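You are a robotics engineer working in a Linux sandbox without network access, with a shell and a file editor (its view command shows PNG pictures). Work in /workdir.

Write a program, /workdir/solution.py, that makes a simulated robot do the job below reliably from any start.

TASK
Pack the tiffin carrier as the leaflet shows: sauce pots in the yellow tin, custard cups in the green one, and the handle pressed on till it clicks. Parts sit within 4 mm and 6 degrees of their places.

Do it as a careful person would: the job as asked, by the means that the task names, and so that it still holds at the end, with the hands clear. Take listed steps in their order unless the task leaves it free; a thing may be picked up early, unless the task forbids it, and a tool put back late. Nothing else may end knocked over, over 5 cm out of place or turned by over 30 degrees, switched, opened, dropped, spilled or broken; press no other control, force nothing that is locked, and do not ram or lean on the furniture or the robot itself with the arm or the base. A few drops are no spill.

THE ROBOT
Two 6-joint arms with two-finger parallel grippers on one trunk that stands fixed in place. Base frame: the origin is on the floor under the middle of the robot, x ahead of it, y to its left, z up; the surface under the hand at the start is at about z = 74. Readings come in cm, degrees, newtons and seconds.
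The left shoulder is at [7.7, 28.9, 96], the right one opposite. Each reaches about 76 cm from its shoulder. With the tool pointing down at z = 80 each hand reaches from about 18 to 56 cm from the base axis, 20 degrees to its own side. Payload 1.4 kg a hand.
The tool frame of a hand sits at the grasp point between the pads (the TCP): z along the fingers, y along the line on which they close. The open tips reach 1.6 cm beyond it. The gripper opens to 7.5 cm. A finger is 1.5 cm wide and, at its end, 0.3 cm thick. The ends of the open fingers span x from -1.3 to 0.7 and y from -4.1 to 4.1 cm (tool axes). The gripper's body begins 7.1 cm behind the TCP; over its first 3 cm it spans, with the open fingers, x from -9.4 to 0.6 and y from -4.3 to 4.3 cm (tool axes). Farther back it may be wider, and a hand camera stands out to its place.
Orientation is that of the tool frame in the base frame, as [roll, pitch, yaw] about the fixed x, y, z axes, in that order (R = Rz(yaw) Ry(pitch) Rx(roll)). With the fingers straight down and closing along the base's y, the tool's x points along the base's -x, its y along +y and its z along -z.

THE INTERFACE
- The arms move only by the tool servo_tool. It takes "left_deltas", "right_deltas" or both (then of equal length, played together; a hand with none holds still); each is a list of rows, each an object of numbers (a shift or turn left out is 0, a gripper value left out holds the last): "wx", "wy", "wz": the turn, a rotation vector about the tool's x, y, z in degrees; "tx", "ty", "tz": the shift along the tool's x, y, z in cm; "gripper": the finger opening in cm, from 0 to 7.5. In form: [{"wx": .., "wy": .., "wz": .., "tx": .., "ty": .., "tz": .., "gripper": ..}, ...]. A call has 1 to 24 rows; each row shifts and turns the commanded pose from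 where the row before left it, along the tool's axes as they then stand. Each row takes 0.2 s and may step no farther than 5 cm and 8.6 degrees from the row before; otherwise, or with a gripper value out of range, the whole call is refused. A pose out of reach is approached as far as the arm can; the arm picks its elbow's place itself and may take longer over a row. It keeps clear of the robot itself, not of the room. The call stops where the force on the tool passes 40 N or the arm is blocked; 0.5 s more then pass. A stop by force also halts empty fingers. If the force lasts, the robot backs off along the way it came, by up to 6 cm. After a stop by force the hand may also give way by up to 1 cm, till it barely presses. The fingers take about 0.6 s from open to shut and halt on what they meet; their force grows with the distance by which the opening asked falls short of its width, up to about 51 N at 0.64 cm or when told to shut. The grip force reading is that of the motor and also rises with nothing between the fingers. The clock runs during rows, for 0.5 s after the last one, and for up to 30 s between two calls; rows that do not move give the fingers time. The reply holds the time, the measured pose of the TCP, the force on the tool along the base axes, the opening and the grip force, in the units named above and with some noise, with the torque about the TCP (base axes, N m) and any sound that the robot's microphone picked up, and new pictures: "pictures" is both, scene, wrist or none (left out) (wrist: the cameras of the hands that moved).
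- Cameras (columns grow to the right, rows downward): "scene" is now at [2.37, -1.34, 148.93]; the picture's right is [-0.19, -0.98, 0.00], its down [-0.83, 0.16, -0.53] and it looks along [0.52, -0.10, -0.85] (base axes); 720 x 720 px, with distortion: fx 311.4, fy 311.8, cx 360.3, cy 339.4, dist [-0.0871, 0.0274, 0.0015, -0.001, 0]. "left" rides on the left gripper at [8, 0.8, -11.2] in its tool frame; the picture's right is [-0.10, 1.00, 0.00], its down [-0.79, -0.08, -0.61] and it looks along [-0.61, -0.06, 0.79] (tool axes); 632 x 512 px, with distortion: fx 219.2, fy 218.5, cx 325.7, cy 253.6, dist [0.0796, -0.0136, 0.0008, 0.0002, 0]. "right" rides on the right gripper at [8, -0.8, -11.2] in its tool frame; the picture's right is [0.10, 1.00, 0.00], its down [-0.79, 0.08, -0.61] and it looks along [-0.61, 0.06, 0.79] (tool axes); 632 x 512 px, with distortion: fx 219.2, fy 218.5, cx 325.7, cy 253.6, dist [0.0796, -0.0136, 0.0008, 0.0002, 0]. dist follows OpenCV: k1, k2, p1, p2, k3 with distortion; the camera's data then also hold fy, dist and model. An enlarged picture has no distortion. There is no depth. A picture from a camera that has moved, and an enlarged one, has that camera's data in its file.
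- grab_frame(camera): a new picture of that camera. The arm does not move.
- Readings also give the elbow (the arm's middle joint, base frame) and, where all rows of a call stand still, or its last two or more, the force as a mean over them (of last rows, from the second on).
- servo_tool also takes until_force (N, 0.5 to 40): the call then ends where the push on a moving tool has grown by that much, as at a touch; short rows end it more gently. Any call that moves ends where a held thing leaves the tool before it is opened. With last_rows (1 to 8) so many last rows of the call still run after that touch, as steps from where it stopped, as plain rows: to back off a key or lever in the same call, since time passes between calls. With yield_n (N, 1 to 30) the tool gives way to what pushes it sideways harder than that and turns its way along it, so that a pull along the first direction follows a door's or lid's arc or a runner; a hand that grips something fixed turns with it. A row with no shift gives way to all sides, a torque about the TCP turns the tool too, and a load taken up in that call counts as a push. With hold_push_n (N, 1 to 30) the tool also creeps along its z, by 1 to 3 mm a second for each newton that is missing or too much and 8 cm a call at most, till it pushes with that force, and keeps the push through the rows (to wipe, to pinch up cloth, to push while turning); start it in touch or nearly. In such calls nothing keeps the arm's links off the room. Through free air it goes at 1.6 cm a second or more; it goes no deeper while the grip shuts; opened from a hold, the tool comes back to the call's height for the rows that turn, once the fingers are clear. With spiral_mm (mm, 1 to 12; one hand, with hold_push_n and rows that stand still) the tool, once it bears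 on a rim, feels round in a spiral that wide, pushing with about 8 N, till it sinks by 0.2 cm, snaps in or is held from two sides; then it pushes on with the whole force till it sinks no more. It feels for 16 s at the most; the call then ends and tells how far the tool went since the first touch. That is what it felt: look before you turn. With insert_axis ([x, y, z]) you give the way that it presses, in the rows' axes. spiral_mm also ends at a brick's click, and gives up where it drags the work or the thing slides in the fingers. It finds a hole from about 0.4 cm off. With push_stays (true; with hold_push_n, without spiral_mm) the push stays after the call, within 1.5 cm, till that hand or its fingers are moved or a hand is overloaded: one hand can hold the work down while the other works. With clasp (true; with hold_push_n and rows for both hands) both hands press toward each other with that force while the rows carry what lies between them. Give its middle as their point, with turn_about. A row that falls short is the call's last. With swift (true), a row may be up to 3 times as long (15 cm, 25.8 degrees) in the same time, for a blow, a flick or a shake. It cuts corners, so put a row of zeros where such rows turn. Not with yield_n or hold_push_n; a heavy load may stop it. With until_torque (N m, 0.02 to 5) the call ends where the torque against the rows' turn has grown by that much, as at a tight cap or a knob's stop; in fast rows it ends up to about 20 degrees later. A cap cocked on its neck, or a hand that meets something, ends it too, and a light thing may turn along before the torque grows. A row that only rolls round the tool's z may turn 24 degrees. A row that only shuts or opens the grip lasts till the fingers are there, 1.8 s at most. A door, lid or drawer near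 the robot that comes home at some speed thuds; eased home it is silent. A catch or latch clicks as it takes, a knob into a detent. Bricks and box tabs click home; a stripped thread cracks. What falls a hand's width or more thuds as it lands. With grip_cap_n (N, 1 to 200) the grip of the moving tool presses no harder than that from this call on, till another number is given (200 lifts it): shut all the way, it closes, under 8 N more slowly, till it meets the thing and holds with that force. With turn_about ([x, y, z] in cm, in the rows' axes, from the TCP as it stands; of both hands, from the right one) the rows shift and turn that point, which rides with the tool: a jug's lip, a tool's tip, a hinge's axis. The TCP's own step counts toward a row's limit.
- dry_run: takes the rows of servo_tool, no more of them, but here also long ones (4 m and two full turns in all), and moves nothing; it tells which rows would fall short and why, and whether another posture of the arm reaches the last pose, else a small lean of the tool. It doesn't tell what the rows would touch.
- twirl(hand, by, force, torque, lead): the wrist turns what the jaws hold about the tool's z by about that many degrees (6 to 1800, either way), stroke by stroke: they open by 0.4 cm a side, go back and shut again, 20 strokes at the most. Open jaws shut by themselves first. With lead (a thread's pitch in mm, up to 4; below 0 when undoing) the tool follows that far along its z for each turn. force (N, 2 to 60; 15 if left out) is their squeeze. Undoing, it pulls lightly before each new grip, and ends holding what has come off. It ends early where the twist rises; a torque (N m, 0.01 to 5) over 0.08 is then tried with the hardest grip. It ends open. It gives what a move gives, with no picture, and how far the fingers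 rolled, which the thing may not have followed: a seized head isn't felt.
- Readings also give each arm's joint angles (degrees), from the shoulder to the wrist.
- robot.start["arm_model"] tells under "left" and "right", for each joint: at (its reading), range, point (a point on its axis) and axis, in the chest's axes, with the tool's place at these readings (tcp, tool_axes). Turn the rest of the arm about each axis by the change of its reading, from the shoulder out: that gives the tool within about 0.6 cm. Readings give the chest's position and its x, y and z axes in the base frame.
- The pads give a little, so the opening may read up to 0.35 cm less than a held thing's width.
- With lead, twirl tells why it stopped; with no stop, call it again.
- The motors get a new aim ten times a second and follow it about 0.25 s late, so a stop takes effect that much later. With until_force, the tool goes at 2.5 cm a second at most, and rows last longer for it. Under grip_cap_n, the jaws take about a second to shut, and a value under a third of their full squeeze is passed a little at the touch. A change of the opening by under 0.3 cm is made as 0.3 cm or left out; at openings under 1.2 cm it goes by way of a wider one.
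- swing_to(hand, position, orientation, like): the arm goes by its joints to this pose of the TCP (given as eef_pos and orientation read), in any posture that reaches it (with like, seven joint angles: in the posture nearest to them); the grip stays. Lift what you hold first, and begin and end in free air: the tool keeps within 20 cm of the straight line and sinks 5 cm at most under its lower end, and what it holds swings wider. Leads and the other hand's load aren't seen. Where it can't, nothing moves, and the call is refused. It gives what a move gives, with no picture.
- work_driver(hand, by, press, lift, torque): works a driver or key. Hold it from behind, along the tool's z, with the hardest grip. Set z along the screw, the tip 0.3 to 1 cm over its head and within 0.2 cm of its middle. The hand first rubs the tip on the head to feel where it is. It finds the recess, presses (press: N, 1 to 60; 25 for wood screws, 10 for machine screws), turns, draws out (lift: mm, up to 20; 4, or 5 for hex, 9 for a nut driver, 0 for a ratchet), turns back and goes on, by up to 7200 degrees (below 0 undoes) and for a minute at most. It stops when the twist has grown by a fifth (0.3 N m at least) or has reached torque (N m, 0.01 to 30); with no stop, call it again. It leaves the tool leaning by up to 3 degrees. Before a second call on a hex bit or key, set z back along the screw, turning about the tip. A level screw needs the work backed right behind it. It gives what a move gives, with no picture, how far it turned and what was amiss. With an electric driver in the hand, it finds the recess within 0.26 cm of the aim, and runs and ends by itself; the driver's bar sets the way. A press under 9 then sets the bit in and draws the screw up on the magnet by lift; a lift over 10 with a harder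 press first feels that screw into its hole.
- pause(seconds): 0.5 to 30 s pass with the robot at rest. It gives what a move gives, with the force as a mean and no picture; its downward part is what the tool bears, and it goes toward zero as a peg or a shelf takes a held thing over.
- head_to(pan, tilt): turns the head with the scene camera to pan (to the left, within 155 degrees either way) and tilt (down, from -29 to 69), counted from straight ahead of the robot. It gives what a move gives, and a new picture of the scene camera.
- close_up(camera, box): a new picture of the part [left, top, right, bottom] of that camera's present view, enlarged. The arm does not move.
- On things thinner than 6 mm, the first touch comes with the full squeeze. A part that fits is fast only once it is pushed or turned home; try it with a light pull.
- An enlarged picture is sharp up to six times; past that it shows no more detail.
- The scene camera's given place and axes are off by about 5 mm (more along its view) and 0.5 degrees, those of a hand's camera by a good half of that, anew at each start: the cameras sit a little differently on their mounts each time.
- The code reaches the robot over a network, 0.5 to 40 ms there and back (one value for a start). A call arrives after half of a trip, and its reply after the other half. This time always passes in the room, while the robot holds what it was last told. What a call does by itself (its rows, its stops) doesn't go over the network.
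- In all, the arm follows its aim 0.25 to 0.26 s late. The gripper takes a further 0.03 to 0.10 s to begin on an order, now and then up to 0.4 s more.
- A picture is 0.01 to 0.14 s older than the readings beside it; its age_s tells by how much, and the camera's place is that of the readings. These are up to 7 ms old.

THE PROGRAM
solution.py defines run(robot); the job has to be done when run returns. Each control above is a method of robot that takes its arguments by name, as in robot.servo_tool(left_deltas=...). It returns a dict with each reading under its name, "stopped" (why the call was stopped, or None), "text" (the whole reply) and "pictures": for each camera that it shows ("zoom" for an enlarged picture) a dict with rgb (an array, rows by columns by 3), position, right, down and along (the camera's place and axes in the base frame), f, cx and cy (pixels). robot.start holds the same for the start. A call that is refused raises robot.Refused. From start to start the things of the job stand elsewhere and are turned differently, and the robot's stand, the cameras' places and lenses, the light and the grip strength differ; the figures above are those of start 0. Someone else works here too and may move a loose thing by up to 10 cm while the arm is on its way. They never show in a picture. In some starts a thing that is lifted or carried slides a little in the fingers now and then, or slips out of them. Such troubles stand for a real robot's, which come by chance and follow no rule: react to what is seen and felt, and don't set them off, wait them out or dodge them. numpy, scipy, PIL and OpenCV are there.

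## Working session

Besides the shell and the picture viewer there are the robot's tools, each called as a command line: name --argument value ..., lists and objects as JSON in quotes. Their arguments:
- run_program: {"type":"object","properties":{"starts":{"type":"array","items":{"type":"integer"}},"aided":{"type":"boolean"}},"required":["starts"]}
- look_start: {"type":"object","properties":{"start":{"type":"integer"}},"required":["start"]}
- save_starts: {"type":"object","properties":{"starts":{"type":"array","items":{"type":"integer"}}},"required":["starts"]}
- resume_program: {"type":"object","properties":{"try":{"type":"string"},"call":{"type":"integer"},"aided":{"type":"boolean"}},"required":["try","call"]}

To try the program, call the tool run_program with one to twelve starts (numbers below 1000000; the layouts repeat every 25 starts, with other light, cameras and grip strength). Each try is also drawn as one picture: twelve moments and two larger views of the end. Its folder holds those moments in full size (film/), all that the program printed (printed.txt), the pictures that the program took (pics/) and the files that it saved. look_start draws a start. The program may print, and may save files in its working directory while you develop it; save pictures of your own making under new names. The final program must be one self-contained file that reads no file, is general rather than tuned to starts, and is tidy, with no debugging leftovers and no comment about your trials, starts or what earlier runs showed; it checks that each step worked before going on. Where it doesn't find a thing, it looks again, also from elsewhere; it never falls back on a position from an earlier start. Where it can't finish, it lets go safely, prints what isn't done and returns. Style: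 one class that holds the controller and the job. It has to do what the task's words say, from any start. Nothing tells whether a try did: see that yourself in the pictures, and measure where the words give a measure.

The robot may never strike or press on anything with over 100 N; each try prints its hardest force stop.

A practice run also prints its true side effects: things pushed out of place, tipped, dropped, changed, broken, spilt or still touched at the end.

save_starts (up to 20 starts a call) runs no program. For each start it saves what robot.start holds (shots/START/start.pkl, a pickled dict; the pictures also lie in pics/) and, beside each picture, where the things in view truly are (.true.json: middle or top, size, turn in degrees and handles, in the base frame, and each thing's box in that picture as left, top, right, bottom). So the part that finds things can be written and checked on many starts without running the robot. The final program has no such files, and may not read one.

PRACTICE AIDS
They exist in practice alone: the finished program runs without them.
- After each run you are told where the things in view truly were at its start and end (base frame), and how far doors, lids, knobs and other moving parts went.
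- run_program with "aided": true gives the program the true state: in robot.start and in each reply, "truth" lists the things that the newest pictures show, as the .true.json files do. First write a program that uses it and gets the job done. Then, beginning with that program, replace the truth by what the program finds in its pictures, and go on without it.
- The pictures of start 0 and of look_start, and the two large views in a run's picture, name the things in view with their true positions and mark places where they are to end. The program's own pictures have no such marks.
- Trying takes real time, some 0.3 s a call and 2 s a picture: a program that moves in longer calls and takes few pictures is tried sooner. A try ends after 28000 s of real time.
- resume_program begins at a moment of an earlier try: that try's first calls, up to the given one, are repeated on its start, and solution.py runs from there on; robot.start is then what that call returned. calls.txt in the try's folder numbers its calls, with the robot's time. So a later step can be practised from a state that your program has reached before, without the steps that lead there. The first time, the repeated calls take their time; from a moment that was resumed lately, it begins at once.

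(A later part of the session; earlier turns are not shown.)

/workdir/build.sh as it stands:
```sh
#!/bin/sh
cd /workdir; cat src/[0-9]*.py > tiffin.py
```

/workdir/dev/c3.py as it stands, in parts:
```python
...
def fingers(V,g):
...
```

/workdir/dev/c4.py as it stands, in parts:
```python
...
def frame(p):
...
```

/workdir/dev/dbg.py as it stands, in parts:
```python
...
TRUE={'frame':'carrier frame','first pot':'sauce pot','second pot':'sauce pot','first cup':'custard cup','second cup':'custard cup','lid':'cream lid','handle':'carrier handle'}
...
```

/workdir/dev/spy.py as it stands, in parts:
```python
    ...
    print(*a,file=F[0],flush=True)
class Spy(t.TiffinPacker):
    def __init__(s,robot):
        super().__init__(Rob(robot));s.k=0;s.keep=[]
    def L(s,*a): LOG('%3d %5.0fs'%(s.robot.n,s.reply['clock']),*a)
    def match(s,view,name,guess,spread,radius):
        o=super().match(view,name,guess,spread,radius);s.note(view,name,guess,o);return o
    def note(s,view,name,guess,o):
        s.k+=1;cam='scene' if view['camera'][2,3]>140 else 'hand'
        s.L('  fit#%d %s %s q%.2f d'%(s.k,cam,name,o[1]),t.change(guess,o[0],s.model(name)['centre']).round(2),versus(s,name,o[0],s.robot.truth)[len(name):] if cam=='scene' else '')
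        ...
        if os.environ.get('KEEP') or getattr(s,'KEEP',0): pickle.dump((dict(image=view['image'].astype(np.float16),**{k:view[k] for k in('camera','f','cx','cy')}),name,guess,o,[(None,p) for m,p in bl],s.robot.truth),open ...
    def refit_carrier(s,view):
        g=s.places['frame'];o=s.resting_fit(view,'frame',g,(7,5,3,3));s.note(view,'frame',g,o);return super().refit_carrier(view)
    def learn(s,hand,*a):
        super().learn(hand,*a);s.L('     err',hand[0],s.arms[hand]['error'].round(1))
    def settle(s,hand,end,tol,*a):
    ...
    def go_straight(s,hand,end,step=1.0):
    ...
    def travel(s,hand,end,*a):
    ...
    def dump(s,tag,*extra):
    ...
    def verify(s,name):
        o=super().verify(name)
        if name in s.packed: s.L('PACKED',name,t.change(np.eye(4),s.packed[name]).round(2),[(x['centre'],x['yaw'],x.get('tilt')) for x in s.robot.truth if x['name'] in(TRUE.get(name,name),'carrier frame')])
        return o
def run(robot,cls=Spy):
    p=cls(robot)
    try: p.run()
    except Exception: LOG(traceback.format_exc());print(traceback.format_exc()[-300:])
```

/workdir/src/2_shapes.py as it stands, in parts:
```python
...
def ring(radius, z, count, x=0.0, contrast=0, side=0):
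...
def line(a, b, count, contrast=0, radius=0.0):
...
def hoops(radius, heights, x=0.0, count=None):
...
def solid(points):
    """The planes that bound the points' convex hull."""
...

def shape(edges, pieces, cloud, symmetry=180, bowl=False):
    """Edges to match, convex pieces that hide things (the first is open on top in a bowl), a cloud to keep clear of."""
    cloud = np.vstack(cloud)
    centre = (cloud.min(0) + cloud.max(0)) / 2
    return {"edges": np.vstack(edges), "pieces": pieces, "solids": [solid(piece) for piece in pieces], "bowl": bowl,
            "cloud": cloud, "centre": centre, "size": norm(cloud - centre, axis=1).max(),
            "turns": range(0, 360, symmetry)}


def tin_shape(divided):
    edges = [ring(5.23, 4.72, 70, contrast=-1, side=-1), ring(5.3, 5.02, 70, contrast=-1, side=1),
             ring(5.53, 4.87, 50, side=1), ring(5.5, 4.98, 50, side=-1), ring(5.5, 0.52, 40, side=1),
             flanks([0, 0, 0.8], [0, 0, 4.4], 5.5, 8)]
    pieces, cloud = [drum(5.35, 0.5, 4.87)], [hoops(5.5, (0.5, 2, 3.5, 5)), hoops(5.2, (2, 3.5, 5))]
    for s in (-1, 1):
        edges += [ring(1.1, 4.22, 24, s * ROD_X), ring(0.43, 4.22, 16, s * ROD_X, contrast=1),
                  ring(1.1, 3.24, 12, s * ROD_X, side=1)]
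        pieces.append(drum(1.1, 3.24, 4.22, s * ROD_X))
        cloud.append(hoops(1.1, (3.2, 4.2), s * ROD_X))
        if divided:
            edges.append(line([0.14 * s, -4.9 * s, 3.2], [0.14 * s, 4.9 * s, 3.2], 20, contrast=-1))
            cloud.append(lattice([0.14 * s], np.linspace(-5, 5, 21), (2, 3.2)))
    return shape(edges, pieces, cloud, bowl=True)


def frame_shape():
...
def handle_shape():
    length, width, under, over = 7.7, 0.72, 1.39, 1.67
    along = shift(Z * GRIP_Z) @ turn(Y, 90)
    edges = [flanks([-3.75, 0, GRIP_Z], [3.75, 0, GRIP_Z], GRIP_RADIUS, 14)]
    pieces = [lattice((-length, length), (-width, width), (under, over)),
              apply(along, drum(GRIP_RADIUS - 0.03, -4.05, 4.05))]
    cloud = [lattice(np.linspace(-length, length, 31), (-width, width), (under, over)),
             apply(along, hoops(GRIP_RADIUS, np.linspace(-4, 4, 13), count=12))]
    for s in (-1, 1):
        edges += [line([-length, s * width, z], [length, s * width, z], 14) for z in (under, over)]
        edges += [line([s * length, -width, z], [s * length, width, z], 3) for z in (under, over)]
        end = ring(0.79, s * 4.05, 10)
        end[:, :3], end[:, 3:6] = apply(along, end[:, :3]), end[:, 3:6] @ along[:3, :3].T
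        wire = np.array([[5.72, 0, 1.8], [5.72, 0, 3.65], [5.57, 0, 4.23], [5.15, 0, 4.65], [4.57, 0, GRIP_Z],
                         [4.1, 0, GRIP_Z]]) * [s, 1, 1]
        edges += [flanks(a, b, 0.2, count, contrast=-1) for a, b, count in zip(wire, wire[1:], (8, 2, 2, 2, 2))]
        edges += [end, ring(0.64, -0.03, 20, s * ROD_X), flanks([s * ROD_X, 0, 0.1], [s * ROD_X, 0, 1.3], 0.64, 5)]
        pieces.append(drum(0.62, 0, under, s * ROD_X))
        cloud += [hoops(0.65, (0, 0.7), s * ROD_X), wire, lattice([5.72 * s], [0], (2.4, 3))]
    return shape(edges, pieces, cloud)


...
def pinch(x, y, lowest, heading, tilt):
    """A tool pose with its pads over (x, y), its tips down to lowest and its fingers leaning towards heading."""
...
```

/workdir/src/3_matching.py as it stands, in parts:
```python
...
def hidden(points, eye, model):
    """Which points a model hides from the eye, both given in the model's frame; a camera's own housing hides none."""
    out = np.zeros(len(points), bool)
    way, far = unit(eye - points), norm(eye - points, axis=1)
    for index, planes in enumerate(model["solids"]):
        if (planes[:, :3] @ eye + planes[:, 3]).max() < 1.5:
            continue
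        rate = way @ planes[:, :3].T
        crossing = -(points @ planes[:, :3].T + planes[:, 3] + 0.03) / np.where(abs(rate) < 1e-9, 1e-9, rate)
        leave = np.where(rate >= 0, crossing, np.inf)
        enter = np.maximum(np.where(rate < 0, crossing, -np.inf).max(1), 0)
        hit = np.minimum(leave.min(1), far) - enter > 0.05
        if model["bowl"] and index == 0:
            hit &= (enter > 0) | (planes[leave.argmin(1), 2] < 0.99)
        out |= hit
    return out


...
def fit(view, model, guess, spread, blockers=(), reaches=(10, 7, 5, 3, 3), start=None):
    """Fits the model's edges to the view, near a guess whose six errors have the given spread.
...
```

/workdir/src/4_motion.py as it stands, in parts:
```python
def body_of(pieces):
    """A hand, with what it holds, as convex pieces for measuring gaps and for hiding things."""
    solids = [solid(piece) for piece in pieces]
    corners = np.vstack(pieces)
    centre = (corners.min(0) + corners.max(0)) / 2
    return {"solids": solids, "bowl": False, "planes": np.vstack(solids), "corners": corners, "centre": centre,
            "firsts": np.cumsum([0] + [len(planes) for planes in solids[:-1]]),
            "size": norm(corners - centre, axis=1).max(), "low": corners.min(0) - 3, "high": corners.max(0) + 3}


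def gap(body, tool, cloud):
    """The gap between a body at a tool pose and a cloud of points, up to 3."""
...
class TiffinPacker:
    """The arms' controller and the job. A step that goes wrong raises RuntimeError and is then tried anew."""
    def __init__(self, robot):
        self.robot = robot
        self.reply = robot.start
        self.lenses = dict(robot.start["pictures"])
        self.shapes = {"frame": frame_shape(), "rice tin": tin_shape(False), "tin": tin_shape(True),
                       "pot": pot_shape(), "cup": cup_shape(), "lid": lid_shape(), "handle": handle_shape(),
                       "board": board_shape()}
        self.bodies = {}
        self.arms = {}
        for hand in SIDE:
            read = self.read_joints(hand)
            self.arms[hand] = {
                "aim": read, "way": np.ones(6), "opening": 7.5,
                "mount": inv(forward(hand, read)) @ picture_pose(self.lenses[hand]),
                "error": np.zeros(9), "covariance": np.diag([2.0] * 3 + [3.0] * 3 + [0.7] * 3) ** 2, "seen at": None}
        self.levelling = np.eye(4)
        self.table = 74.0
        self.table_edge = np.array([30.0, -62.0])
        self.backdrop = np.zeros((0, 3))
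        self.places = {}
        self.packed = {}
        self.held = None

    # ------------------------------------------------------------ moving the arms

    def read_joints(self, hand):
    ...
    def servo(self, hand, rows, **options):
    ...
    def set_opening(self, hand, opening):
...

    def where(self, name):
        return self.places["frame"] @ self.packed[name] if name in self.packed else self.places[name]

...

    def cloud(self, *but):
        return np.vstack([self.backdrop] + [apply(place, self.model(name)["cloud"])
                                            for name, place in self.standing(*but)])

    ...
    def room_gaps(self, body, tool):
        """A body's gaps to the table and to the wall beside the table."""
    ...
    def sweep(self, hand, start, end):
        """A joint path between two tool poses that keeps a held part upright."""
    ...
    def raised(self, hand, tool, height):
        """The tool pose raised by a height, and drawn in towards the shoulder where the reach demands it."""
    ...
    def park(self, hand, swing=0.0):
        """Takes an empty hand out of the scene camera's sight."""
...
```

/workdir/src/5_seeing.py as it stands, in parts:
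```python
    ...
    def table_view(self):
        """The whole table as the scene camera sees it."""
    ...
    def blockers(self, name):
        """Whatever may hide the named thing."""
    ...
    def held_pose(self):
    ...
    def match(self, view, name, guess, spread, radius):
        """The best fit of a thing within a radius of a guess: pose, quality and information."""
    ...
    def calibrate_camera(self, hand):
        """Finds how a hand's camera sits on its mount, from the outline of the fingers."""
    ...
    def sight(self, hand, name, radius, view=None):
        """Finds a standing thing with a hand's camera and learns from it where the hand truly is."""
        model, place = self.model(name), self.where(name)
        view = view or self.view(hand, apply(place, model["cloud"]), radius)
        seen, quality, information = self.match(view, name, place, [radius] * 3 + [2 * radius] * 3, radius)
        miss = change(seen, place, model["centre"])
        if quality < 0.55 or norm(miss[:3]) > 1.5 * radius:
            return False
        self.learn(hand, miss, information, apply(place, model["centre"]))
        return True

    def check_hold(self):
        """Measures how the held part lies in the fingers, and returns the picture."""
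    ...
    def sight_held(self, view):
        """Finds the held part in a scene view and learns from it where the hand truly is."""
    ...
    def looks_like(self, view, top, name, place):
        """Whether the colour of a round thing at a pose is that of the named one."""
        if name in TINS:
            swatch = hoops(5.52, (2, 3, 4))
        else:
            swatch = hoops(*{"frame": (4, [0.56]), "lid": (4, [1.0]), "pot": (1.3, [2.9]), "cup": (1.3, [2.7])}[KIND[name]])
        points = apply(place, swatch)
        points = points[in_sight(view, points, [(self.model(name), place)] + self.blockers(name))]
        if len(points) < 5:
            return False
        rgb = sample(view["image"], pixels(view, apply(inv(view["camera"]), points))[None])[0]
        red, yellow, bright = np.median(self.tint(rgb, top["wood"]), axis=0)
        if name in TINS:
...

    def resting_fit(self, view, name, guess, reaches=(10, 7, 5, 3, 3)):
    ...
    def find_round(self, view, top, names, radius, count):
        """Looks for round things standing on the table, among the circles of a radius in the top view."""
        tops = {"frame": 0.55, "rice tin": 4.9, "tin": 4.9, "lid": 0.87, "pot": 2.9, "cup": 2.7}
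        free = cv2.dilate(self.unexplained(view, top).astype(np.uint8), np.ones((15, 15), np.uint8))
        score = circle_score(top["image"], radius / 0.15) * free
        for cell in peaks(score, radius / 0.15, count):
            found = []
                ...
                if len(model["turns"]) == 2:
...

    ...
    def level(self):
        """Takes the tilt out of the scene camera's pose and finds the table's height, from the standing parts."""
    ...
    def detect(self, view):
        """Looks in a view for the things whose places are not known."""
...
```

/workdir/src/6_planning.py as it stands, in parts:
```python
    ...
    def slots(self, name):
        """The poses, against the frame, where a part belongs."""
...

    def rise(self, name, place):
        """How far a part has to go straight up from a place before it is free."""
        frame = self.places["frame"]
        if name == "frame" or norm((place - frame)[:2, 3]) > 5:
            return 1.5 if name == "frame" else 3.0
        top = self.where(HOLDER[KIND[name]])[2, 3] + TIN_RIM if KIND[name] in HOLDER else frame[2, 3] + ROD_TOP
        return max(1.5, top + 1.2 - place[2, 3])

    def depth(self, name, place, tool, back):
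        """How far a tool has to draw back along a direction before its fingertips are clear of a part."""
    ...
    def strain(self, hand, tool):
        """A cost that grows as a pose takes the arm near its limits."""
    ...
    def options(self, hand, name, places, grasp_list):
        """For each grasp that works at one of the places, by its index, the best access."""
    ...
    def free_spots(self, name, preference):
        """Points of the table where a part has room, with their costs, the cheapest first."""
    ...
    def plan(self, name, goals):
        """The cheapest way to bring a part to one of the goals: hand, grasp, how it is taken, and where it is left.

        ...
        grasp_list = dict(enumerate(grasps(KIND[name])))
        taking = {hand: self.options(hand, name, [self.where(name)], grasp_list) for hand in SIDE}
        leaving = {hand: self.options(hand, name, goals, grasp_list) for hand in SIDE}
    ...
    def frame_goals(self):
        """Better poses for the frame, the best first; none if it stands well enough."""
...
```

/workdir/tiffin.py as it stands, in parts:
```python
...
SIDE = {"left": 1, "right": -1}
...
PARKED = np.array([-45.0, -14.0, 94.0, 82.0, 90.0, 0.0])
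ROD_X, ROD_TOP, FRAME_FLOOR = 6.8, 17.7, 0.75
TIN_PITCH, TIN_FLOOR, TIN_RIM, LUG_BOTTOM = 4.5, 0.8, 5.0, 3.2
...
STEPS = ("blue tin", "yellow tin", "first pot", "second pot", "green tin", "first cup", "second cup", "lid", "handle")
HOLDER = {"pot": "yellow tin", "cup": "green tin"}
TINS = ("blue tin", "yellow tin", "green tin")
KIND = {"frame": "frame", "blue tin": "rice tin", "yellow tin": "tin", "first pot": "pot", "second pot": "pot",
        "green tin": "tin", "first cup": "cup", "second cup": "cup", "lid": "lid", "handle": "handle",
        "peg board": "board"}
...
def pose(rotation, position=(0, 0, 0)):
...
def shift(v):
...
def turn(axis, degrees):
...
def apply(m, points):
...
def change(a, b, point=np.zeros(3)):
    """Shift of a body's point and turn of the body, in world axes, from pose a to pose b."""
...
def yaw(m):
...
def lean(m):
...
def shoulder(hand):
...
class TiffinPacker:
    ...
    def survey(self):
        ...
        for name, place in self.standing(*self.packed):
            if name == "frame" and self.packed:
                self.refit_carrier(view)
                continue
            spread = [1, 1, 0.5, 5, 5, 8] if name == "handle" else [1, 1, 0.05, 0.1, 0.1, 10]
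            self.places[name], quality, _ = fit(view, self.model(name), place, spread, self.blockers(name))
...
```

```bash
cd /workdir && python3 - <<'E'
p='src/2_shapes.py';s=open(p).read()
s=s.replace('''def shape(edges, pieces, cloud, symmetry=180, bowl=False):
    """Edges to match, convex pieces that hide things (the first is open on top in a bowl), a cloud to keep clear of."""
    cloud = np.vstack(cloud)
    centre = (cloud.min(0) + cloud.max(0)) / 2
    return {"edges": np.vstack(edges), "pieces": pieces, "solids": [solid(piece) for piece in pieces], "bowl": bowl,
            "cloud": cloud, "centre": centre, "size": norm(cloud - centre, axis=1).max(),
            "turns": range(0, 360, symmetry)}
''','''def shape(edges, pieces, cloud, symmetry=180, bowls=()):
    """Edges to match, convex pieces that hide things (bowls: those open on top) and a cloud to keep clear of."""
    cloud = np.vstack(cloud)
    centre = (cloud.min(0) + cloud.max(0)) / 2
    return {"edges": np.vstack(edges), "pieces": pieces, "solids": [solid(piece) for piece in pieces], "bowls": bowls,
            "cloud": cloud, "centre": centre, "size": norm(cloud - centre, axis=1).max(),
            "turns": range(0, 360, symmetry)}


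def moved_edges(m, edges):
    return np.c_[apply(m, edges[:, :3]), edges[:, 3:6] @ m[:3, :3].T, edges[:, 6:]]


def assembly(parts):
    """One shape made of several, given as pairs of shape and pose."""
    pieces, bowls = [], []
    for model, place in parts:
        bowls += [len(pieces) + index for index in model["bowls"]]
        pieces += [apply(place, piece) for piece in model["pieces"]]
    return shape([moved_edges(place, model["edges"]) for model, place in parts], pieces,
                 [apply(place, model["cloud"]) for model, place in parts], bowls=bowls)
''')
s=s.replace("cloud, bowl=True)","cloud, bowls=[0])")
s=s.replace('''        end = ring(0.79, s * 4.05, 10)
        end[:, :3], end[:, 3:6] = apply(along, end[:, :3]), end[:, 3:6] @ along[:3, :3].T
''','''        end = moved_edges(along, ring(0.79, s * 4.05, 10))
''')
open(p,'w').write(s)
p='src/3_matching.py';s=open(p).read()
s=s.replace('if model["bowl"] and index == 0:','if index in model["bowls"]:').replace('"bowl": False','"bowls": ()')
open(p,'w').write(s)
p='src/4_motion.py';s=open(p).read()
a=s.index('    def where(');b=s.index('    def cloud(')
s=s[:a]+'''    def book(self, name, place):
        """Makes a part one with the frame, at a pose against it; None takes it out again."""
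        self.packed = {key: value for key, value in {**self.packed, name: place}.items() if value is not None}
        self.places.pop(name, None)
        self.shapes["frame"] = assembly([(frame_shape(), np.eye(4))]
                                        + [(self.model(key), value) for key, value in self.packed.items()])

    def standing(self, *but):
        """Name and pose of every known thing that is not in a hand; what is packed counts as part of the frame."""
        return [(name, place) for name, place in self.places.items() if name not in but]

'''+s[b:]
s=s.replace('''        self.held = None

    # ----''','''        self.held = None
        self.clicked = False

    # ----''')
open(p,'w').write(s)
p='src/5_seeing.py';s=open(p).read()
s=s.replace("self.model(name), self.where(name)","self.model(name), self.places[name]")
s=s.replace('''        tops = {"frame": 0.55, "rice tin": 4.9, "tin": 4.9, "lid": 0.87, "pot": 2.9, "cup": 2.7}
''','''        tops = {"frame": 0.55, "rice tin": 4.9, "tin": 4.9, "lid": 0.87, "pot": 2.9, "cup": 2.7}
        tops["frame"] = max([0.55] + [place[2, 3] + tops[KIND[name]] for name, place in self.packed.items()
                                      if name in (*TINS, "lid")])
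''')
s=s.replace('''        if name in TINS:
            swatch = hoops(5.52, (2, 3, 4))''','''        if name == "frame" and self.packed:
            return True
        if name in TINS:
            swatch = hoops(5.52, (2, 3, 4))''')
open(p,'w').write(s)
p='src/6_planning.py';s=open(p).read()
s=s.replace('''        frame = self.places["frame"]
        if name == "frame" or norm((place - frame)[:2, 3]) > 5:
            return 1.5 if name == "frame" else 3.0
        top = self.where(HOLDER[KIND[name]])[2, 3] + TIN_RIM if KIND[name] in HOLDER else frame[2, 3] + ROD_TOP
        return max(1.5, top + 1.2 - place[2, 3])
''','''        if not self.at_frame(name, place):
            return 1.5 if name == "frame" else 3.0
        top = ROD_TOP
        if KIND[name] in HOLDER:
            top = max([0] + [self.packed[tin][2, 3] + TIN_RIM for tin in TINS if tin in self.packed])
        return max(1.5, self.table + top + 1.2 - place[2, 3])
''')
s=s.replace('''    def rise(self''','''    def at_frame(self, name, place):
        """Whether a part at this pose is on, in or over the frame."""
        return name != "frame" and "frame" in self.places and norm((place - self.places["frame"])[:2, 3]) < 6.5

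    def rise(self''')
s=s.replace("[self.where(name)]","[self.places[name]]")
open(p,'w').write(s)
E
cat > src/7_job.py <<'E'

    # ------------------------------------------------------------ handling the parts

    def look_poses(self, hand, point):
        """Clear tool poses from which a hand's camera sees a point of the table."""
        way, cloud = point - shoulder(hand), self.cloud()
        heading = math.degrees(math.atan2(way[1], way[0]))
        for tilt, height in itertools.product((5, 20, 35), (15, 20, 26)):
            tool = shift(point) @ pinch(0, 0, 0, heading, tilt) @ shift(-height * Z)
            body = self.body(hand, self.arms[hand]["opening"])
            if self.strain(hand, tool) < 1 and min(gap(body, tool, cloud), *self.room_gaps(body, tool)) >= 3:
                yield tool

    def meet(self, hand):
        """Before a hand's first grasp, learns its errors from a look at a large part, from a safe height."""
        self.calibrate_camera(hand)
        large = [(norm(place[:3, 3] - shoulder(hand)) + 15 * (name not in TINS), name)
                 for name, place in self.standing() if name in (*TINS, "frame", "lid")]
        for _, name in sorted(large):
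            tool = next(self.look_poses(hand, self.places[name][:3, 3]), None)
            if tool is not None:
                self.travel(hand, tool, 3.0)
                if self.sight(hand, name, 4.0):
                    return
        raise RuntimeError(f"the {hand} hand's camera finds none of the parts")

    def reach_for(self, hand, name, tool, way):
        """Puts the open fingers around a part, guided by the hand's camera."""
        back = way["back"]
        clear = self.depth(name, way["place"], tool, back)
        self.set_opening(hand, way["opening"])
        self.travel(hand, shift(back * (clear + 2.5)) @ tool)
        for distance, radius in ((clear + 0.5, 1.5), (0.4, 0.8)):
            if not self.sight(hand, name, radius):
                raise RuntimeError(f"the {name} is not where it was")
            if radius > 1:
                self.settle(hand, shift(back * distance) @ tool, 0.25)
            else:
                self.go_straight(hand, shift(back * distance) @ tool, 0.6)
        self.sight(hand, name, 0.8)
        self.settle(hand, tool, 0.2)

    def take(self, hand, name, grasp, way):
        """Grips a part, lifts it free and measures how it lies in the fingers."""
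        place = way["place"]
        self.reach_for(hand, name, place @ grasp["tool"], way)
        self.held = {"hand": hand, "name": name, "grasp": grasp, "hold": inv(self.tool(hand)) @ place}
        del self.places[name]
        self.servo(hand, [{"gripper": 0}, {}, {}], grip_cap_n=grasp["force"])
        self.arms[hand]["opening"] = self.reply[hand + "_opening"]
        self.go_straight(hand, shift(Z * self.rise(name, place)) @ self.tool(hand), 0.5)
        self.check_hold()

    def frame_view(self):
        points = apply(self.places["frame"], self.model("frame")["cloud"])
        if self.held:
            points = np.vstack([points, apply(self.held_pose(), self.model(self.held["name"])["cloud"])])
        return self.view("scene", points, 1.5)

    def refit_frame(self, view):
        place, quality = self.resting_fit(view, "frame", self.places["frame"])
        if quality > 0.5:
            self.places["frame"] = place
        return quality > 0.5

    def align(self, slot, tolerance):
        """Brings the held part to a pose against the frame, watched by the scene camera and the hand's."""
        hand, name = self.held["hand"], self.held["name"]
        ends = np.array([[s * self.model(name)["size"], 0, 0] for s in (-0.8, 0.8)])
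        for attempt in range(8):
            scene = self.frame_view()
            found = self.refit_frame(scene)
            self.check_hold()
            if not self.sight(hand, "frame", 0.8) and not found:
                raise RuntimeError("the frame is not where it was")
            self.sight_held(scene)
            goal = self.places["frame"] @ slot
            miss = apply(goal, ends) - apply(self.held_pose(), ends)
            if norm(miss * [1, 1, 0.3], axis=1).max() < tolerance * (1 + attempt / 6):
                return
            self.settle(hand, goal @ inv(self.held["hold"]), 0.7 * tolerance)
        raise RuntimeError(f"the {name} does not come into line with its place")

    def let_go(self, way):
        """Opens the fingers and draws them back."""
        hand, name, place = self.held["hand"], self.held["name"], self.held_pose()
        self.places[name], self.held = place, None
        self.set_opening(hand, way["opening"])
        tool = self.tool(hand)
        self.go_straight(hand, shift(way["back"] * (self.depth(name, place, tool, way["back"]) + 2)) @ tool, 0.6)

    def leave(self, goals):
        """Sets the held part down at one of the goals, lets go and draws back."""
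        hand, name = self.held["hand"], self.held["name"]
        grasp = dict(self.held["grasp"], tool=inv(self.held["hold"]))
        way = self.options(hand, name, goals, {0: grasp}).get(0)
        if way is None:
            raise RuntimeError(f"the {name} lies too askew in the fingers to be put in its place")
        goal = way["place"]
        rise = self.rise(name, goal)
        self.travel(hand, shift(Z * rise) @ goal @ grasp["tool"], 1.2 if name == "frame" else 2.5)
        if self.at_frame(name, goal):
            slot = inv(self.places["frame"]) @ goal
            self.align(shift(Z * rise) @ slot, 0.35)
            entry = ROD_TOP + 0.5 - LUG_BOTTOM * (name in TINS) if name in (*TINS, "handle") else slot[2, 3] + 0.9
            self.align(shift(Z * (entry - slot[2, 3])) @ slot, 0.12)
            goal = self.places["frame"] @ slot
        else:
            self.check_hold()
            self.settle(hand, shift(Z * 1.0) @ goal @ inv(self.held["hold"]), 0.25)
        self.go_straight(hand, shift(-0.3 * Z) @ goal @ inv(self.held["hold"]), 0.4)
        self.let_go(way)

    def carry(self, name, goals):
        """Moves a part to one of the goals or, on its way there, to a free spot."""
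        hand, grasp, way, goals = self.plan(name, goals)
        if self.arms[hand]["seen at"] is None:
            self.meet(hand)
        self.take(hand, name, grasp, way)
        self.leave(goals)

    def put_aside(self):
        """Sets the held part down on the nearest free spot of the table."""
        hand, name, here = self.held["hand"], self.held["name"], self.held_pose()
        if self.at_frame(name, here):
            self.go_straight(hand, shift(Z * self.rise(name, here)) @ self.tool(hand), 0.6)
        try:
            self.check_hold()
        except RuntimeError:
            if self.reply[hand + "_opening"] < 0.4 * self.held["grasp"]["width"]:
                self.held = None
                return
        spots = self.free_spots(name, lambda spot: norm(spot - here[:3, 3]) / 8)
        self.leave([shift(spot) @ turn(Z, angle) for _, spot in spots[:24:4]
                    for angle in (range(0, 180, 30) if len(self.model(name)["turns"]) == 2 else [0])])

    def clear_hands(self):
        if self.held:
            self.put_aside()
        for hand in SIDE:
            self.park(hand)

    # ------------------------------------------------------------ the job

    def survey(self):
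        """Brings the places of all things up to date; one that is hidden keeps its place."""
        view = self.table_view()
        for name, place in self.standing():
            if self.at_frame(name, place):
                continue
            if name == "handle":
                place, quality, _ = fit(view, self.model(name), place, [1, 1, 0.3, 5, 5, 8], self.blockers(name))
            else:
                place, quality = self.resting_fit(view, name, place)
            if quality > 0.55:
                self.places[name] = place
            elif quality > 0:
                del self.places[name]
        self.detect(view)

    def verify(self, name):
        """Books a part that was put into the frame as packed, if the scene camera sees it in its place."""
        view = self.frame_view()
        self.refit_frame(view)
        here = inv(self.places["frame"]) @ self.places[name]
        slot = min((slot @ turn(Z, angle) for slot in self.slots(name) for angle in self.model(name)["turns"]),
                   key=lambda slot: norm(change(here, slot)))
        place, quality, _ = self.match(view, name, self.places["frame"] @ slot, [0.5, 0.5, 0.15, 3, 3, 5], 1.0)
        self.places[name] = place
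        found = inv(self.places["frame"]) @ place
        if quality < 0.5:
            del self.places[name]
        elif norm((found - slot)[:3, 3]) < 0.4 and lean(found) < 5:
            self.book(name, shift([*found[:2, 3], slot[2, 3]]) @ turn(Z, yaw(found)))

    def prepare(self):
        self.reply = self.robot.head_to(pan=-12, tilt=58)
        self.lenses["scene"] = self.reply["pictures"]["scene"]
        for hand in SIDE:
            top = self.raised(hand, self.tool(hand), max(0.0, self.table + 27 - self.tool(hand)[2, 3]))
            up = self.line(hand, self.tool(hand), top, 2.0)
            self.follow(hand, up + self.sweep(hand, top, self.tool(hand, PARKED)))
        self.survey()
        self.level()
        self.places = {}

    def advance(self):
        """Looks at how things stand and does the next thing that is to be done; False when nothing is left."""
        self.clear_hands()
        self.survey()
        for name, place in self.standing():
            if self.at_frame(name, place):
                self.verify(name)
        name = next((name for name in STEPS if name not in self.packed), None)
        if name is None:
            return False
        for needed in ("frame", name):
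            if needed not in self.places:
                raise RuntimeError(f"the {needed} is nowhere to be seen")
        goals = [] if self.packed else self.frame_goals()
        if goals:
            self.carry("frame", goals[:1])
        else:
            self.carry(name, [self.places["frame"] @ slot for slot in self.slots(name)])
        return True

    def run(self):
        self.prepare()
        troubles = 0
        for _ in range(40):
            try:
                if not self.advance():
                    break
            except (RuntimeError, self.robot.Refused) as trouble:
                self.report(trouble)
                troubles += 1
                if troubles > 3:
                    break

    def report(self, trouble):
        print(f"Trying anew: {trouble}")


def run(robot):
    TiffinPacker(robot).run()
E
python3 - <<'E'
p='/workdir/dev/spy.py';s=open(p).read()
s=s.replace('''    def refit_carrier(s,view):
        g=s.places['frame'];o=s.resting_fit(view,'frame',g,(7,5,3,3));s.note(view,'frame',g,o);return super().refit_carrier(view)
''','''    def refit_frame(s,view):
        g=s.places['frame'];o=s.resting_fit(view,'frame',g);s.note(view,'frame',g,o);return super().refit_frame(view)
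    def report(s,e): s.L('TROUBLE',e);s.dump('trouble');print('TROUBLE',s.robot.n,e)
    def follow(s,hand,path):
        a=s.arms[hand];b=(a['aim'].copy(),a['way'].copy(),s.read_joints(hand))
        try: super().follow(hand,path)
        finally: s.keep.append((s.robot.n,hand,s.held and s.held['name'],len(path),b,np.array(path),(a['aim'].copy(),a['way'].copy(),s.read_joints(hand))))
''')
s=s.replace("traceback.format_exc()[-300:])","traceback.format_exc()[-300:])\n    pickle.dump(p.keep,open('moves.pkl','wb'));print('packed',len(p.packed))")
s=s.replace("if name in s.packed: s.L('PACKED',name,t.change(np.eye(4),s.packed[name]).round(2),[(x['centre'],x['yaw'],x.get('tilt')) for x in s.robot.truth if x['name'] in(TRUE.get(name,name),'carrier frame')])","s.L('PACKED' if name in s.packed else 'NOT PACKED',name,t.change(np.eye(4),s.packed.get(name,np.eye(4)))[:3].round(2),'true',rel(name,s.robot.truth))")
s=s.replace("class Spy(",'''def rel(name,truth):
    f=[x for x in truth if x['name']=='carrier frame']
    if not f: return ''
    F=np.linalg.inv(t.shift([*f[0]['centre'][:2],74])@t.turn(t.Z,f[0]['yaw']))
    return [(t.apply(F,np.array(x['centre'])).round(2).tolist(),x['tilt']) for x in truth if x['name']==TRUE.get(name,name) and np.linalg.norm(t.apply(F,np.array(x['centre']))[:2])<8]
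class Spy(''')
open(p,'w').write(s)
E
./build.sh; python3 dev/t1.py | cut -c1-60
```

```text
Traceback (most recent call last):
  File "/workdir/dev/t1.py", line 8, in <module>
    v=t.view_of(t.stitch(zs),p.camera_pose('scene'));t0=time.time();p.detect(v)
                                                                    ~~~~~~~~^^^
  File "/workdir/tiffin.py", line 1022, in detect
    self.find_handle(view, top)
    ~~~~~~~~~~~~~~~~^^^^^^^^^^^
  File "/workdir/tiffin.py", line 962, in find_handle
    found = fit(view, model, guess, [1, 1, 0.5, 5, 5, 8], blockers, start=slide(view, model, guess, 1.2, blockers))
                                                                          ~~~~~^^^^^^^^^^^^^^^^^^^^^^^^^^^^^^^^^^^
  File "/workdir/tiffin.py", line 430, in slide
    _, uv, normals, contrasts = outline(view, model, place, blockers)
                                ~~~~~~~^^^^^^^^^^^^^^^^^^^^^^^^^^^^^^
  File "/workdir/tiffin.py", line 403, in outline
    ok[ok] = in_sight(view, points[ok], [(model, place), *blockers])
             ~~~~~~~~^^^^^^^^^^^^^^^^^^^^^^^^^^^^^^^^^^^^^^^^^^^^^^^
  File "/workdir/tiffin.py", line 389, in in_sight
    ok[near] = ~hidden(apply(back, points[near]), apply(back, eye), model)
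                ~~~~~~^^^^^^^^^^^^^^^^^^^^^^^^^^^^^^^^^^^^^^^^^^^^^^^^^^^^
  File "/workdir/tiffin.py", line 372, in hidden
    if index in model["bowls"]:
                ~~~~~^^^^^^^^^
KeyError: 'bowls'
```

run_program --starts '[4]' --aided true

```text
start 4: the program ran to its end; ended at 8 s after 5 calls; force stops 0; side effects: none; picture: runs/016_start4/film.png
truly, at the start (base frame, cm): carrier frame middle [46.9, -10.3, 82.8], turned -89.0 degrees; blue tin middle [37.0, 9.6, 76.5], turned 168.0 degrees; yellow tin middle [31.2, -10.1, 76.5], turned 78.0 degrees; green tin middle [39.0, -29.0, 76.5], turned -90.0 degrees; sauce pot middle [54.9, 8.6, 75.4], turned -6.0 degrees; sauce pot middle [51.4, 20.6, 75.4], turned -91.0 degrees; custard cup middle [33.6, -42.6, 75.3], turned 132.0 degrees; custard cup middle [35.3, -50.8, 75.3], turned -77.0 degrees; cream lid middle [62.8, -10.5, 75.6], turned -23.0 degrees; carrier handle middle [61.2, -37.5, 75.7], turned -45.0 degrees; peg board middle [60.8, -43.3, 75.1], turned -114.0 degrees
truly, at the end (base frame, cm): carrier frame middle [46.9, -10.3, 82.8], turned -89.0 degrees; blue tin middle [37.0, 9.6, 76.5], turned 168.0 degrees; yellow tin middle [31.2, -10.1, 76.5], turned 78.0 degrees; green tin middle [39.0, -29.0, 76.5], turned -90.0 degrees; sauce pot middle [54.9, 8.6, 75.4], turned -6.0 degrees; sauce pot middle [51.4, 20.6, 75.4], turned -91.0 degrees; custard cup middle [33.6, -42.6, 75.3], turned 132.0 degrees; custard cup middle [35.3, -50.8, 75.3], turned -77.0 degrees; cream lid middle [62.8, -10.5, 75.6], turned -23.0 degrees; carrier handle middle [61.2, -37.5, 75.7], turned -45.0 degrees
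ne 389, in in_sight
    ok[near] = ~hidden(apply(back, points[near]), apply(back, eye), model)
                ~~~~~~^^^^^^^^^^^^^^^^^^^^^^^^^^^^^^^^^^^^^^^^^^^^^^^^^^^^
  File "/workdir/tiffin.py", line 372, in hidden
    if index in model["bowls"]:
                ~~~~~^^^^^^^^^
KeyError: 'bowls'

packed 0
```

```bash
cd /workdir && sed -i 's/"bowl": False/"bowls": ()/' src/*.py && ./build.sh && python3 dev/t1.py | cut -c1-60
cat > lg <<'E'
#!/bin/sh
# lg RUNDIR [from-regex] : short log
grep -v "  err \|  fit#\|  straight\|  settle\|  travel" $1/log.txt | cut -c1-190
E
chmod +x lg
```

```text
1 2.0s [ 20.35 -65.  ] [] lid [-0.9 -0.3  0. ]; yellow tin [
10 1.9s [ 20.95 -59.  ] ['peg board'] lid [-0.3  0.4 -0. ]; 
2 1.9s [ 21.85 -69.05] [] lid [0.4 0.1 0. ]; blue tin [ 0.7 
3 2.0s [ 26.05 -74.75] [] lid [ 0.  -0.1  0. ]; frame [ 0.  
4 1.9s [ 26.05 -69.5 ] [] lid [-0.2 -0.3  0. ]; green tin [-
7 1.9s [ 25.9  -65.15] [] lid [ 0.2 -0.3  0. ]; yellow tin [
```

run_program --starts '[4]' --aided true

```text
start 4: the program ran to its end; ended at 379 s after 292 calls; force stops 0; side effects: none; picture: runs/017_start4/film.png
truly, at the start (base frame, cm): carrier frame middle [46.9, -10.3, 82.8], turned -89.0 degrees; blue tin middle [37.0, 9.6, 76.5], turned 168.0 degrees; yellow tin middle [31.2, -10.1, 76.5], turned 78.0 degrees; green tin middle [39.0, -29.0, 76.5], turned -90.0 degrees; sauce pot middle [54.9, 8.6, 75.4], turned -6.0 degrees; sauce pot middle [51.4, 20.6, 75.4], turned -91.0 degrees; custard cup middle [33.6, -42.6, 75.3], turned 132.0 degrees; custard cup middle [35.3, -50.8, 75.3], turned -77.0 degrees; cream lid middle [62.8, -10.5, 75.6], turned -23.0 degrees; carrier handle middle [61.2, -37.5, 75.7], turned -45.0 degrees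; peg board middle [60.8, -43.3, 75.1], turned -114.0 degrees
truly, at the end (base frame, cm): carrier frame middle [45.6, -10.3, 82.8], turned -63.0 degrees; blue tin middle [45.7, -10.1, 77.3], turned -63.0 degrees; yellow tin middle [45.7, -10.2, 81.8], turned 118.0 degrees; green tin middle [39.0, -29.0, 76.5], turned -90.0 degrees; sauce pot middle [33.3, -5.6, 75.4], turned 172.0 degrees; sauce pot middle [44.4, -7.8, 81.4], turned 152.0 degrees; custard cup middle [35.3, -50.8, 75.3], turned -77.0 degrees; cream lid middle [62.8, -10.5, 75.6], turned -23.0 degrees
TROUBLE 44 the blue tin is not where it was
TROUBLE 211 the right arm was stopped: stopped in row 7 (right hand): the held thing left the tool; the commanded pose is now the measured one
TROUBLE 289 the right arm was stopped: stopped in row 6 (right hand): the held thing left the tool; the commanded pose is now the measured one
TROUBLE 292 the second pot does not lie in the fingers as it should
packed 3
```

```bash
cd /workdir && ./lg runs/017_start4; grep -v "  err " runs/017_start4/log.txt | awk '$1>=186 && $1<=218 || $1>=262' | cut -c1-150
```

```text
  5     8s SURVEY missing [] table 74.00 frame [-0.1 -0.2  0.1] -1; handle [ 0.1 -0.4 -0.5] -0
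 11     8s SURVEY missing [] table 73.92 frame [-0.1 -0.5 -0. ] -1; handle [ 0.1 -0.8 -0.5] -0
 11     8s PLAN frame right grasp [ 6.8 -0.4 14.2] lean 16 direct [ 45.5 -10.7  73.9] yaw 116 cost 0.0 0.0s
 36    46s SURVEY missing [] table 73.92 handle [ 0.  -0.8 -0.5] -0; frame [-0.1 -0.5 -0.1] -0
 36    46s PLAN blue tin left grasp [ 0.1 -5.4  5.3] lean 40 direct [ 45.5 -10.8  74.7] yaw -63 cost 0.8 0.1s
 44    58s TROUBLE the blue tin is not where it was
 48    66s SURVEY missing [] table 73.92 handle [-0.  -0.7 -0.4] -0; frame [-0.1 -0.5 -0.1] -0
 48    66s PLAN blue tin right grasp [0.1 5.4 5.3] lean 40 direct [ 45.5 -10.8  74.7] yaw -63 cost 1.3 0.1s
124   146s SURVEY missing [] table 73.92 handle [-0.1 -0.7 -0.4] -0; frame [-0.1 -0.4 -0. ] -0
125   146s PACKED blue tin [-0.22 -0.    0.75] true [([-0.13, 0.18, 3.3], 0)]
125   146s PLAN yellow tin right grasp [-0.  -0.4  3.2] lean 16 direct [ 45.5 -10.8  79.2] yaw -63 cost 0.0 0.2s
170   194s SURVEY missing [] table 73.92 handle [-0.1 -0.7 -0.3] -0; frame [-0.1 -0.4 -0. ] 0
171   194s PACKED yellow tin [-0.09 -0.    5.25] true [([-0.04, 0.13, 7.8], 0)]
171   194s PLAN first pot left grasp [-0.2  0.   3. ] lean 0 relay [32.1 -2.  73.9] yaw 0 cost 0.0 1.7s
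199   234s SURVEY missing [] table 73.92 handle [-0.2 -0.7 -0.2] -0; frame [-0.1 -0.4 -0. ] 0
199   234s PLAN first pot right grasp [-0.3  0.   3.1] lean 8 direct [44.3 -8.3 80. ] yaw -63 cost 0.2 1.7s
211   254s TROUBLE the right arm was stopped: stopped in row 7 (right hand): the held thing left the tool; the commanded pose is now the measured one
216   262s SURVEY missing [] table 73.92 handle [-0.2 -0.6 -0.2] -0; frame [-0.1 -0.4 -0. ] 0
216   262s PLAN first pot right grasp [-0.3  0.   3.1] lean 8 direct [44.3 -8.3 80. ] yaw -63 cost 0.2 1.7s
248   306s SURVEY missing [] table 73.92 handle [-0.3 -0.6 -0.1] -0; frame [-0.1 -0.4 -0. ] 0
249   306s PACKED first pot [-2.88 -0.14  6.05] true [([-2.77, 0.07, 7.4], 0)]
249   306s PLAN second pot left grasp [-0.   0.   3.1] lean 8 relay [32.1 -2.  73.9] yaw 0 cost 0.5 1.3s
276   356s SURVEY missing [] table 73.92 handle [-0.3 -0.6 -0.1] -0; frame [-0.1 -0.4 -0. ] 0
276   356s PLAN second pot right grasp [-0.3  0.   3.1] lean 8 direct [ 46.7 -13.1  80. ] yaw -63 cost 0.2 1.3s
289   377s TROUBLE the right arm was stopped: stopped in row 6 (right hand): the held thing left the tool; the commanded pose is now the measured one
292   379s TROUBLE the second pot does not lie in the fingers as it should
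186   214s   fit#80 hand first pot q0.84 d [-0.02  0.   -0.64  0.01 -1.32 -0.  ] 
187   218s   travel left [32.  -2.2 80.6] rest [-0.1  0.1 -0.1  0.7  0.5 -0.1] q [43. 40. 92. 48. 87. 89.]
188   218s   fit#81 hand first pot q0.75 d [ 0.01  0.   -0.03 -0.06 -0.    0.  ] 
192   222s   settle 4 from [-0.1   0.06 -2.04  0.74  0.5  -0.09] to [-0.12  0.08  0.22  0.46  0.64 -0.08]
193   224s   straight rest [-0.21  0.3  -0.87  0.81  0.71  0.  ] open 4.08
195   226s   straight rest [ 0.24 -0.29  0.76 -1.41 -1.55 -0.07] open 5.59
197   234s   travel left [ 21.4  45.1 107.7] rest [ 0.1  0.3 -0.1 -0.5  0.2  0.3] q [-44. -15.  95.  82.  90.   0.]
199   234s SURVEY missing [] table 73.92 handle [-0.2 -0.7 -0.2] -0; frame [-0.1 -0.4 -0. ] 0
199   234s PLAN first pot right grasp [-0.3  0.   3.1] lean 8 direct [44.3 -8.3 80. ] yaw -63 cost 0.2 1.7s
202   244s   travel right [32.6 -2.  80.9] rest [-0.4 -0.5 -0.5 -1.2  0.6 -0.2] q [46. 36. 95. 39. 88.  1.]
203   244s   fit#82 hand first pot q0.94 d [-0.18  0.28 -0.1   0.16  0.32  0.  ] 
205   246s   settle 2 from [-0.59 -0.23 -2.61 -1.07  0.74  0.08] to [-0.02 -0.05 -0.03 -0.09  0.04  0.01]
206   246s   fit#83 hand first pot q0.93 d [-0.08 -0.05  0.07 -0.23  0.36  0.  ] 
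207   248s   straight rest [-0.08 -0.16 -0.19 -0.29  0.29  0.03] open 5.64
208   248s   fit#84 hand first pot q0.92 d [-0.05 -0.01 -0.01 -0.16  0.21 -0.  ] 
209   249s   settle 1 from [-0.12 -0.17 -0.61 -0.36  0.39  0.06] to [ 0.14  0.01  0.14  0.13 -0.4  -0.07]
211   254s TROUBLE the right arm was stopped: stopped in row 7 (right hand): the held thing left the tool; the commanded pose is now the measured one
212   254s   fit#85 hand first pot q0.22 d [-0.49 -0.59 -0.31  2.26 -0.75 -0.01] 
214   262s   travel right [ 20.9 -45.7 107.3] rest [ 0.1  0.2  0.8 -0.6 -1.5  0.9] q [-45. -13.  95.  81.  91.   1.]
216   262s SURVEY missing [] table 73.92 handle [-0.2 -0.6 -0.2] -0; frame [-0.1 -0.4 -0. ] 0
216   262s PLAN first pot right grasp [-0.3  0.   3.1] lean 8 direct [44.3 -8.3 80. ] yaw -63 cost 0.2 1.7s
263   328s   straight rest [ 0.38 -0.25  1.05 -0.49 -0.78  0.02] open 4.06
264   328s   fit#107 hand second pot q0.54 d [ 0.7  -0.08  0.1  -0.83  1.35  0.04] 
267   342s   travel left [32.4 -1.8 80.7] rest [ 0.3 -0.4 -0.2  0.1  1.3  0.2] q [39. 39. 94. 47. 78. 84.]
268   342s   fit#108 hand second pot q0.80 d [ 0.05  0.02 -0.03 -0.79  2.28 -0.02] 
269   344s   settle 1 from [ 0.12 -0.48 -2.19  0.93 -0.95  0.25] to [-0.06 -0.08 -0.05  0.26 -0.18 -0.25]
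270   345s   straight rest [-0.22  0.08 -0.27  0.27  0.11 -0.28] open 4.06
272   349s   straight rest [ 0.31 -0.    0.52 -0.56 -0.42  0.43] open 5.56
274   356s   travel left [ 21.2  45.4 107.6] rest [-0.4  0.6  0.4  0.6  0.8  0.5] q [-44. -15.  96.  81.  89.   1.]
276   356s SURVEY missing [] table 73.92 handle [-0.3 -0.6 -0.1] -0; frame [-0.1 -0.4 -0. ] 0
276   356s PLAN second pot right grasp [-0.3  0.   3.1] lean 8 direct [ 46.7 -13.1  80. ] yaw -63 cost 0.2 1.3s
279   367s   travel right [32.2 -2.1 80.9] rest [-0.3 -0.6 -0.2 -1.2  0.9 -0.4] q [47. 35. 97. 38. 89.  2.]
280   367s   fit#109 hand second pot q0.92 d [-0.01  0.14 -0.1   0.09  0.32  0.  ] 
281   368s   settle 1 from [-0.28 -0.47 -2.33 -1.09  1.08 -0.33] to [-0.08  0.07  0.06  0.05  0.1  -0.02]
282   368s   fit#110 hand second pot q0.90 d [ 0.16 -0.18  0.01 -0.06  0.14  0.  ] 
283   369s   straight rest [ 0.04 -0.11  0.02  0.16 -0.14 -0.33] open 5.59
284   369s   fit#111 hand second pot q0.90 d [-0.07 -0.07  0.01 -0.16  0.32 -0.  ] 
285   370s   settle 1 from [-0.02 -0.17 -0.39  0.06  0.01 -0.35] to [-0.02 -0.04 -0.1  -0.09  0.16  0.05]
287   374s   straight rest [ 0.15  0.22  0.21  0.56 -0.57  0.1 ] open 4.08
288   374s   fit#112 hand second pot q0.86 d [-0.    0.02  0.19 -0.19  0.27  0.  ] 
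289   377s TROUBLE the right arm was stopped: stopped in row 6 (right hand): the held thing left the tool; the commanded pose is now the measured one
290   377s   fit#113 hand second pot q0.12 d [ 0.24  0.83  0.58 -0.65 -2.32  0.03] 
291   379s   travel right [32.  -2.2 79.9] rest [ 0.6  0.6 -0.1  1.1 -0.3  0.3] q [ 47.  35. 100.  37.  89.   3.]
292   379s   fit#114 hand second pot q0.07 d [ 1.4  -0.17  0.55 -0.58 -0.36  0.  ] 
292   379s TROUBLE the second pot does not lie in the fingers as it should
```

```bash
cd /workdir && d=runs/017_start4; python3 mont.py /tmp/m.png 4 0.62 $d/f084.jpg $d/f085.jpg $d/f106.jpg $d/f107.jpg $d/f108.jpg $d/f111.jpg $d/f112.jpg $d/f113.jpg; grep -v "  err " $d/log.txt | awk '$1>=250 && $1<=264 || $1>=174 && $1<=186' | cut -c1-150
```

```text
174   203s   travel left [51.2 20.  80.9] rest [-0.1  0.   0.2 -0.1  0.4 -0.1] q [ 6. 53. 66. 59. 88. 67.]
175   203s   fit#77 hand first pot q0.93 d [-0.04  0.22 -0.26  0.08  0.21  0.  ] 
179   207s   settle 4 from [-0.08  0.23 -2.1  -0.04  0.6   0.09] to [-0.28 -0.    0.11  0.2   0.79  0.18]
180   207s   fit#78 hand first pot q0.91 d [ 0.09  0.28  0.03 -0.07 -0.13 -0.  ] 
181   209s   straight rest [-0.06  0.22 -0.21  0.04  0.07  0.24] open 5.59
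182   209s   fit#79 hand first pot q0.91 d [-0.04  0.05 -0.06  0.04  0.22  0.  ] 
183   210s   settle 1 from [-0.09  0.26 -0.66  0.07  0.2   0.29] to [ 0.06  0.07  0.05  0.03 -0.23 -0.3 ]
185   214s   straight rest [ 0.36 -0.01  0.47 -0.22 -1.37 -0.04] open 4.08
186   214s   fit#80 hand first pot q0.84 d [-0.02  0.   -0.64  0.01 -1.32 -0.  ] 
251   317s   travel left [54.4  7.7 81.2] rest [-1.9  0.5 -1.6  1.9  2.8  0. ] q [  29.   66.   40.   68.   95. -105.]
252   317s   fit#104 hand second pot q0.66 d [-0.13 -0.47  0.32 -1.9   1.52  0.  ] 
254   319s   settle 2 from [-1.82  0.35 -3.29  0.49  3.36 -0.05] to [ 0.17 -0.02 -0.14  0.13 -0.35 -0.03]
255   319s   fit#105 hand second pot q0.90 d [-0.19 -0.22 -0.16  1.1  -0.77  0.  ] 
256   321s   straight rest [-0.16  0.05 -0.24  0.23  0.27  0.2 ] open 5.59
257   321s   fit#106 hand second pot q0.94 d [ 0.02 -0.02 -0.05  0.64 -0.73  0.  ] 
261   324s   settle 4 from [-0.12  0.06 -0.67  0.5   0.01  0.18] to [-0.47  0.23 -0.85  0.51  0.72  0.03]
263   328s   straight rest [ 0.38 -0.25  1.05 -0.49 -0.78  0.02] open 4.06
264   328s   fit#107 hand second pot q0.54 d [ 0.7  -0.08  0.1  -0.83  1.35  0.04] 
```

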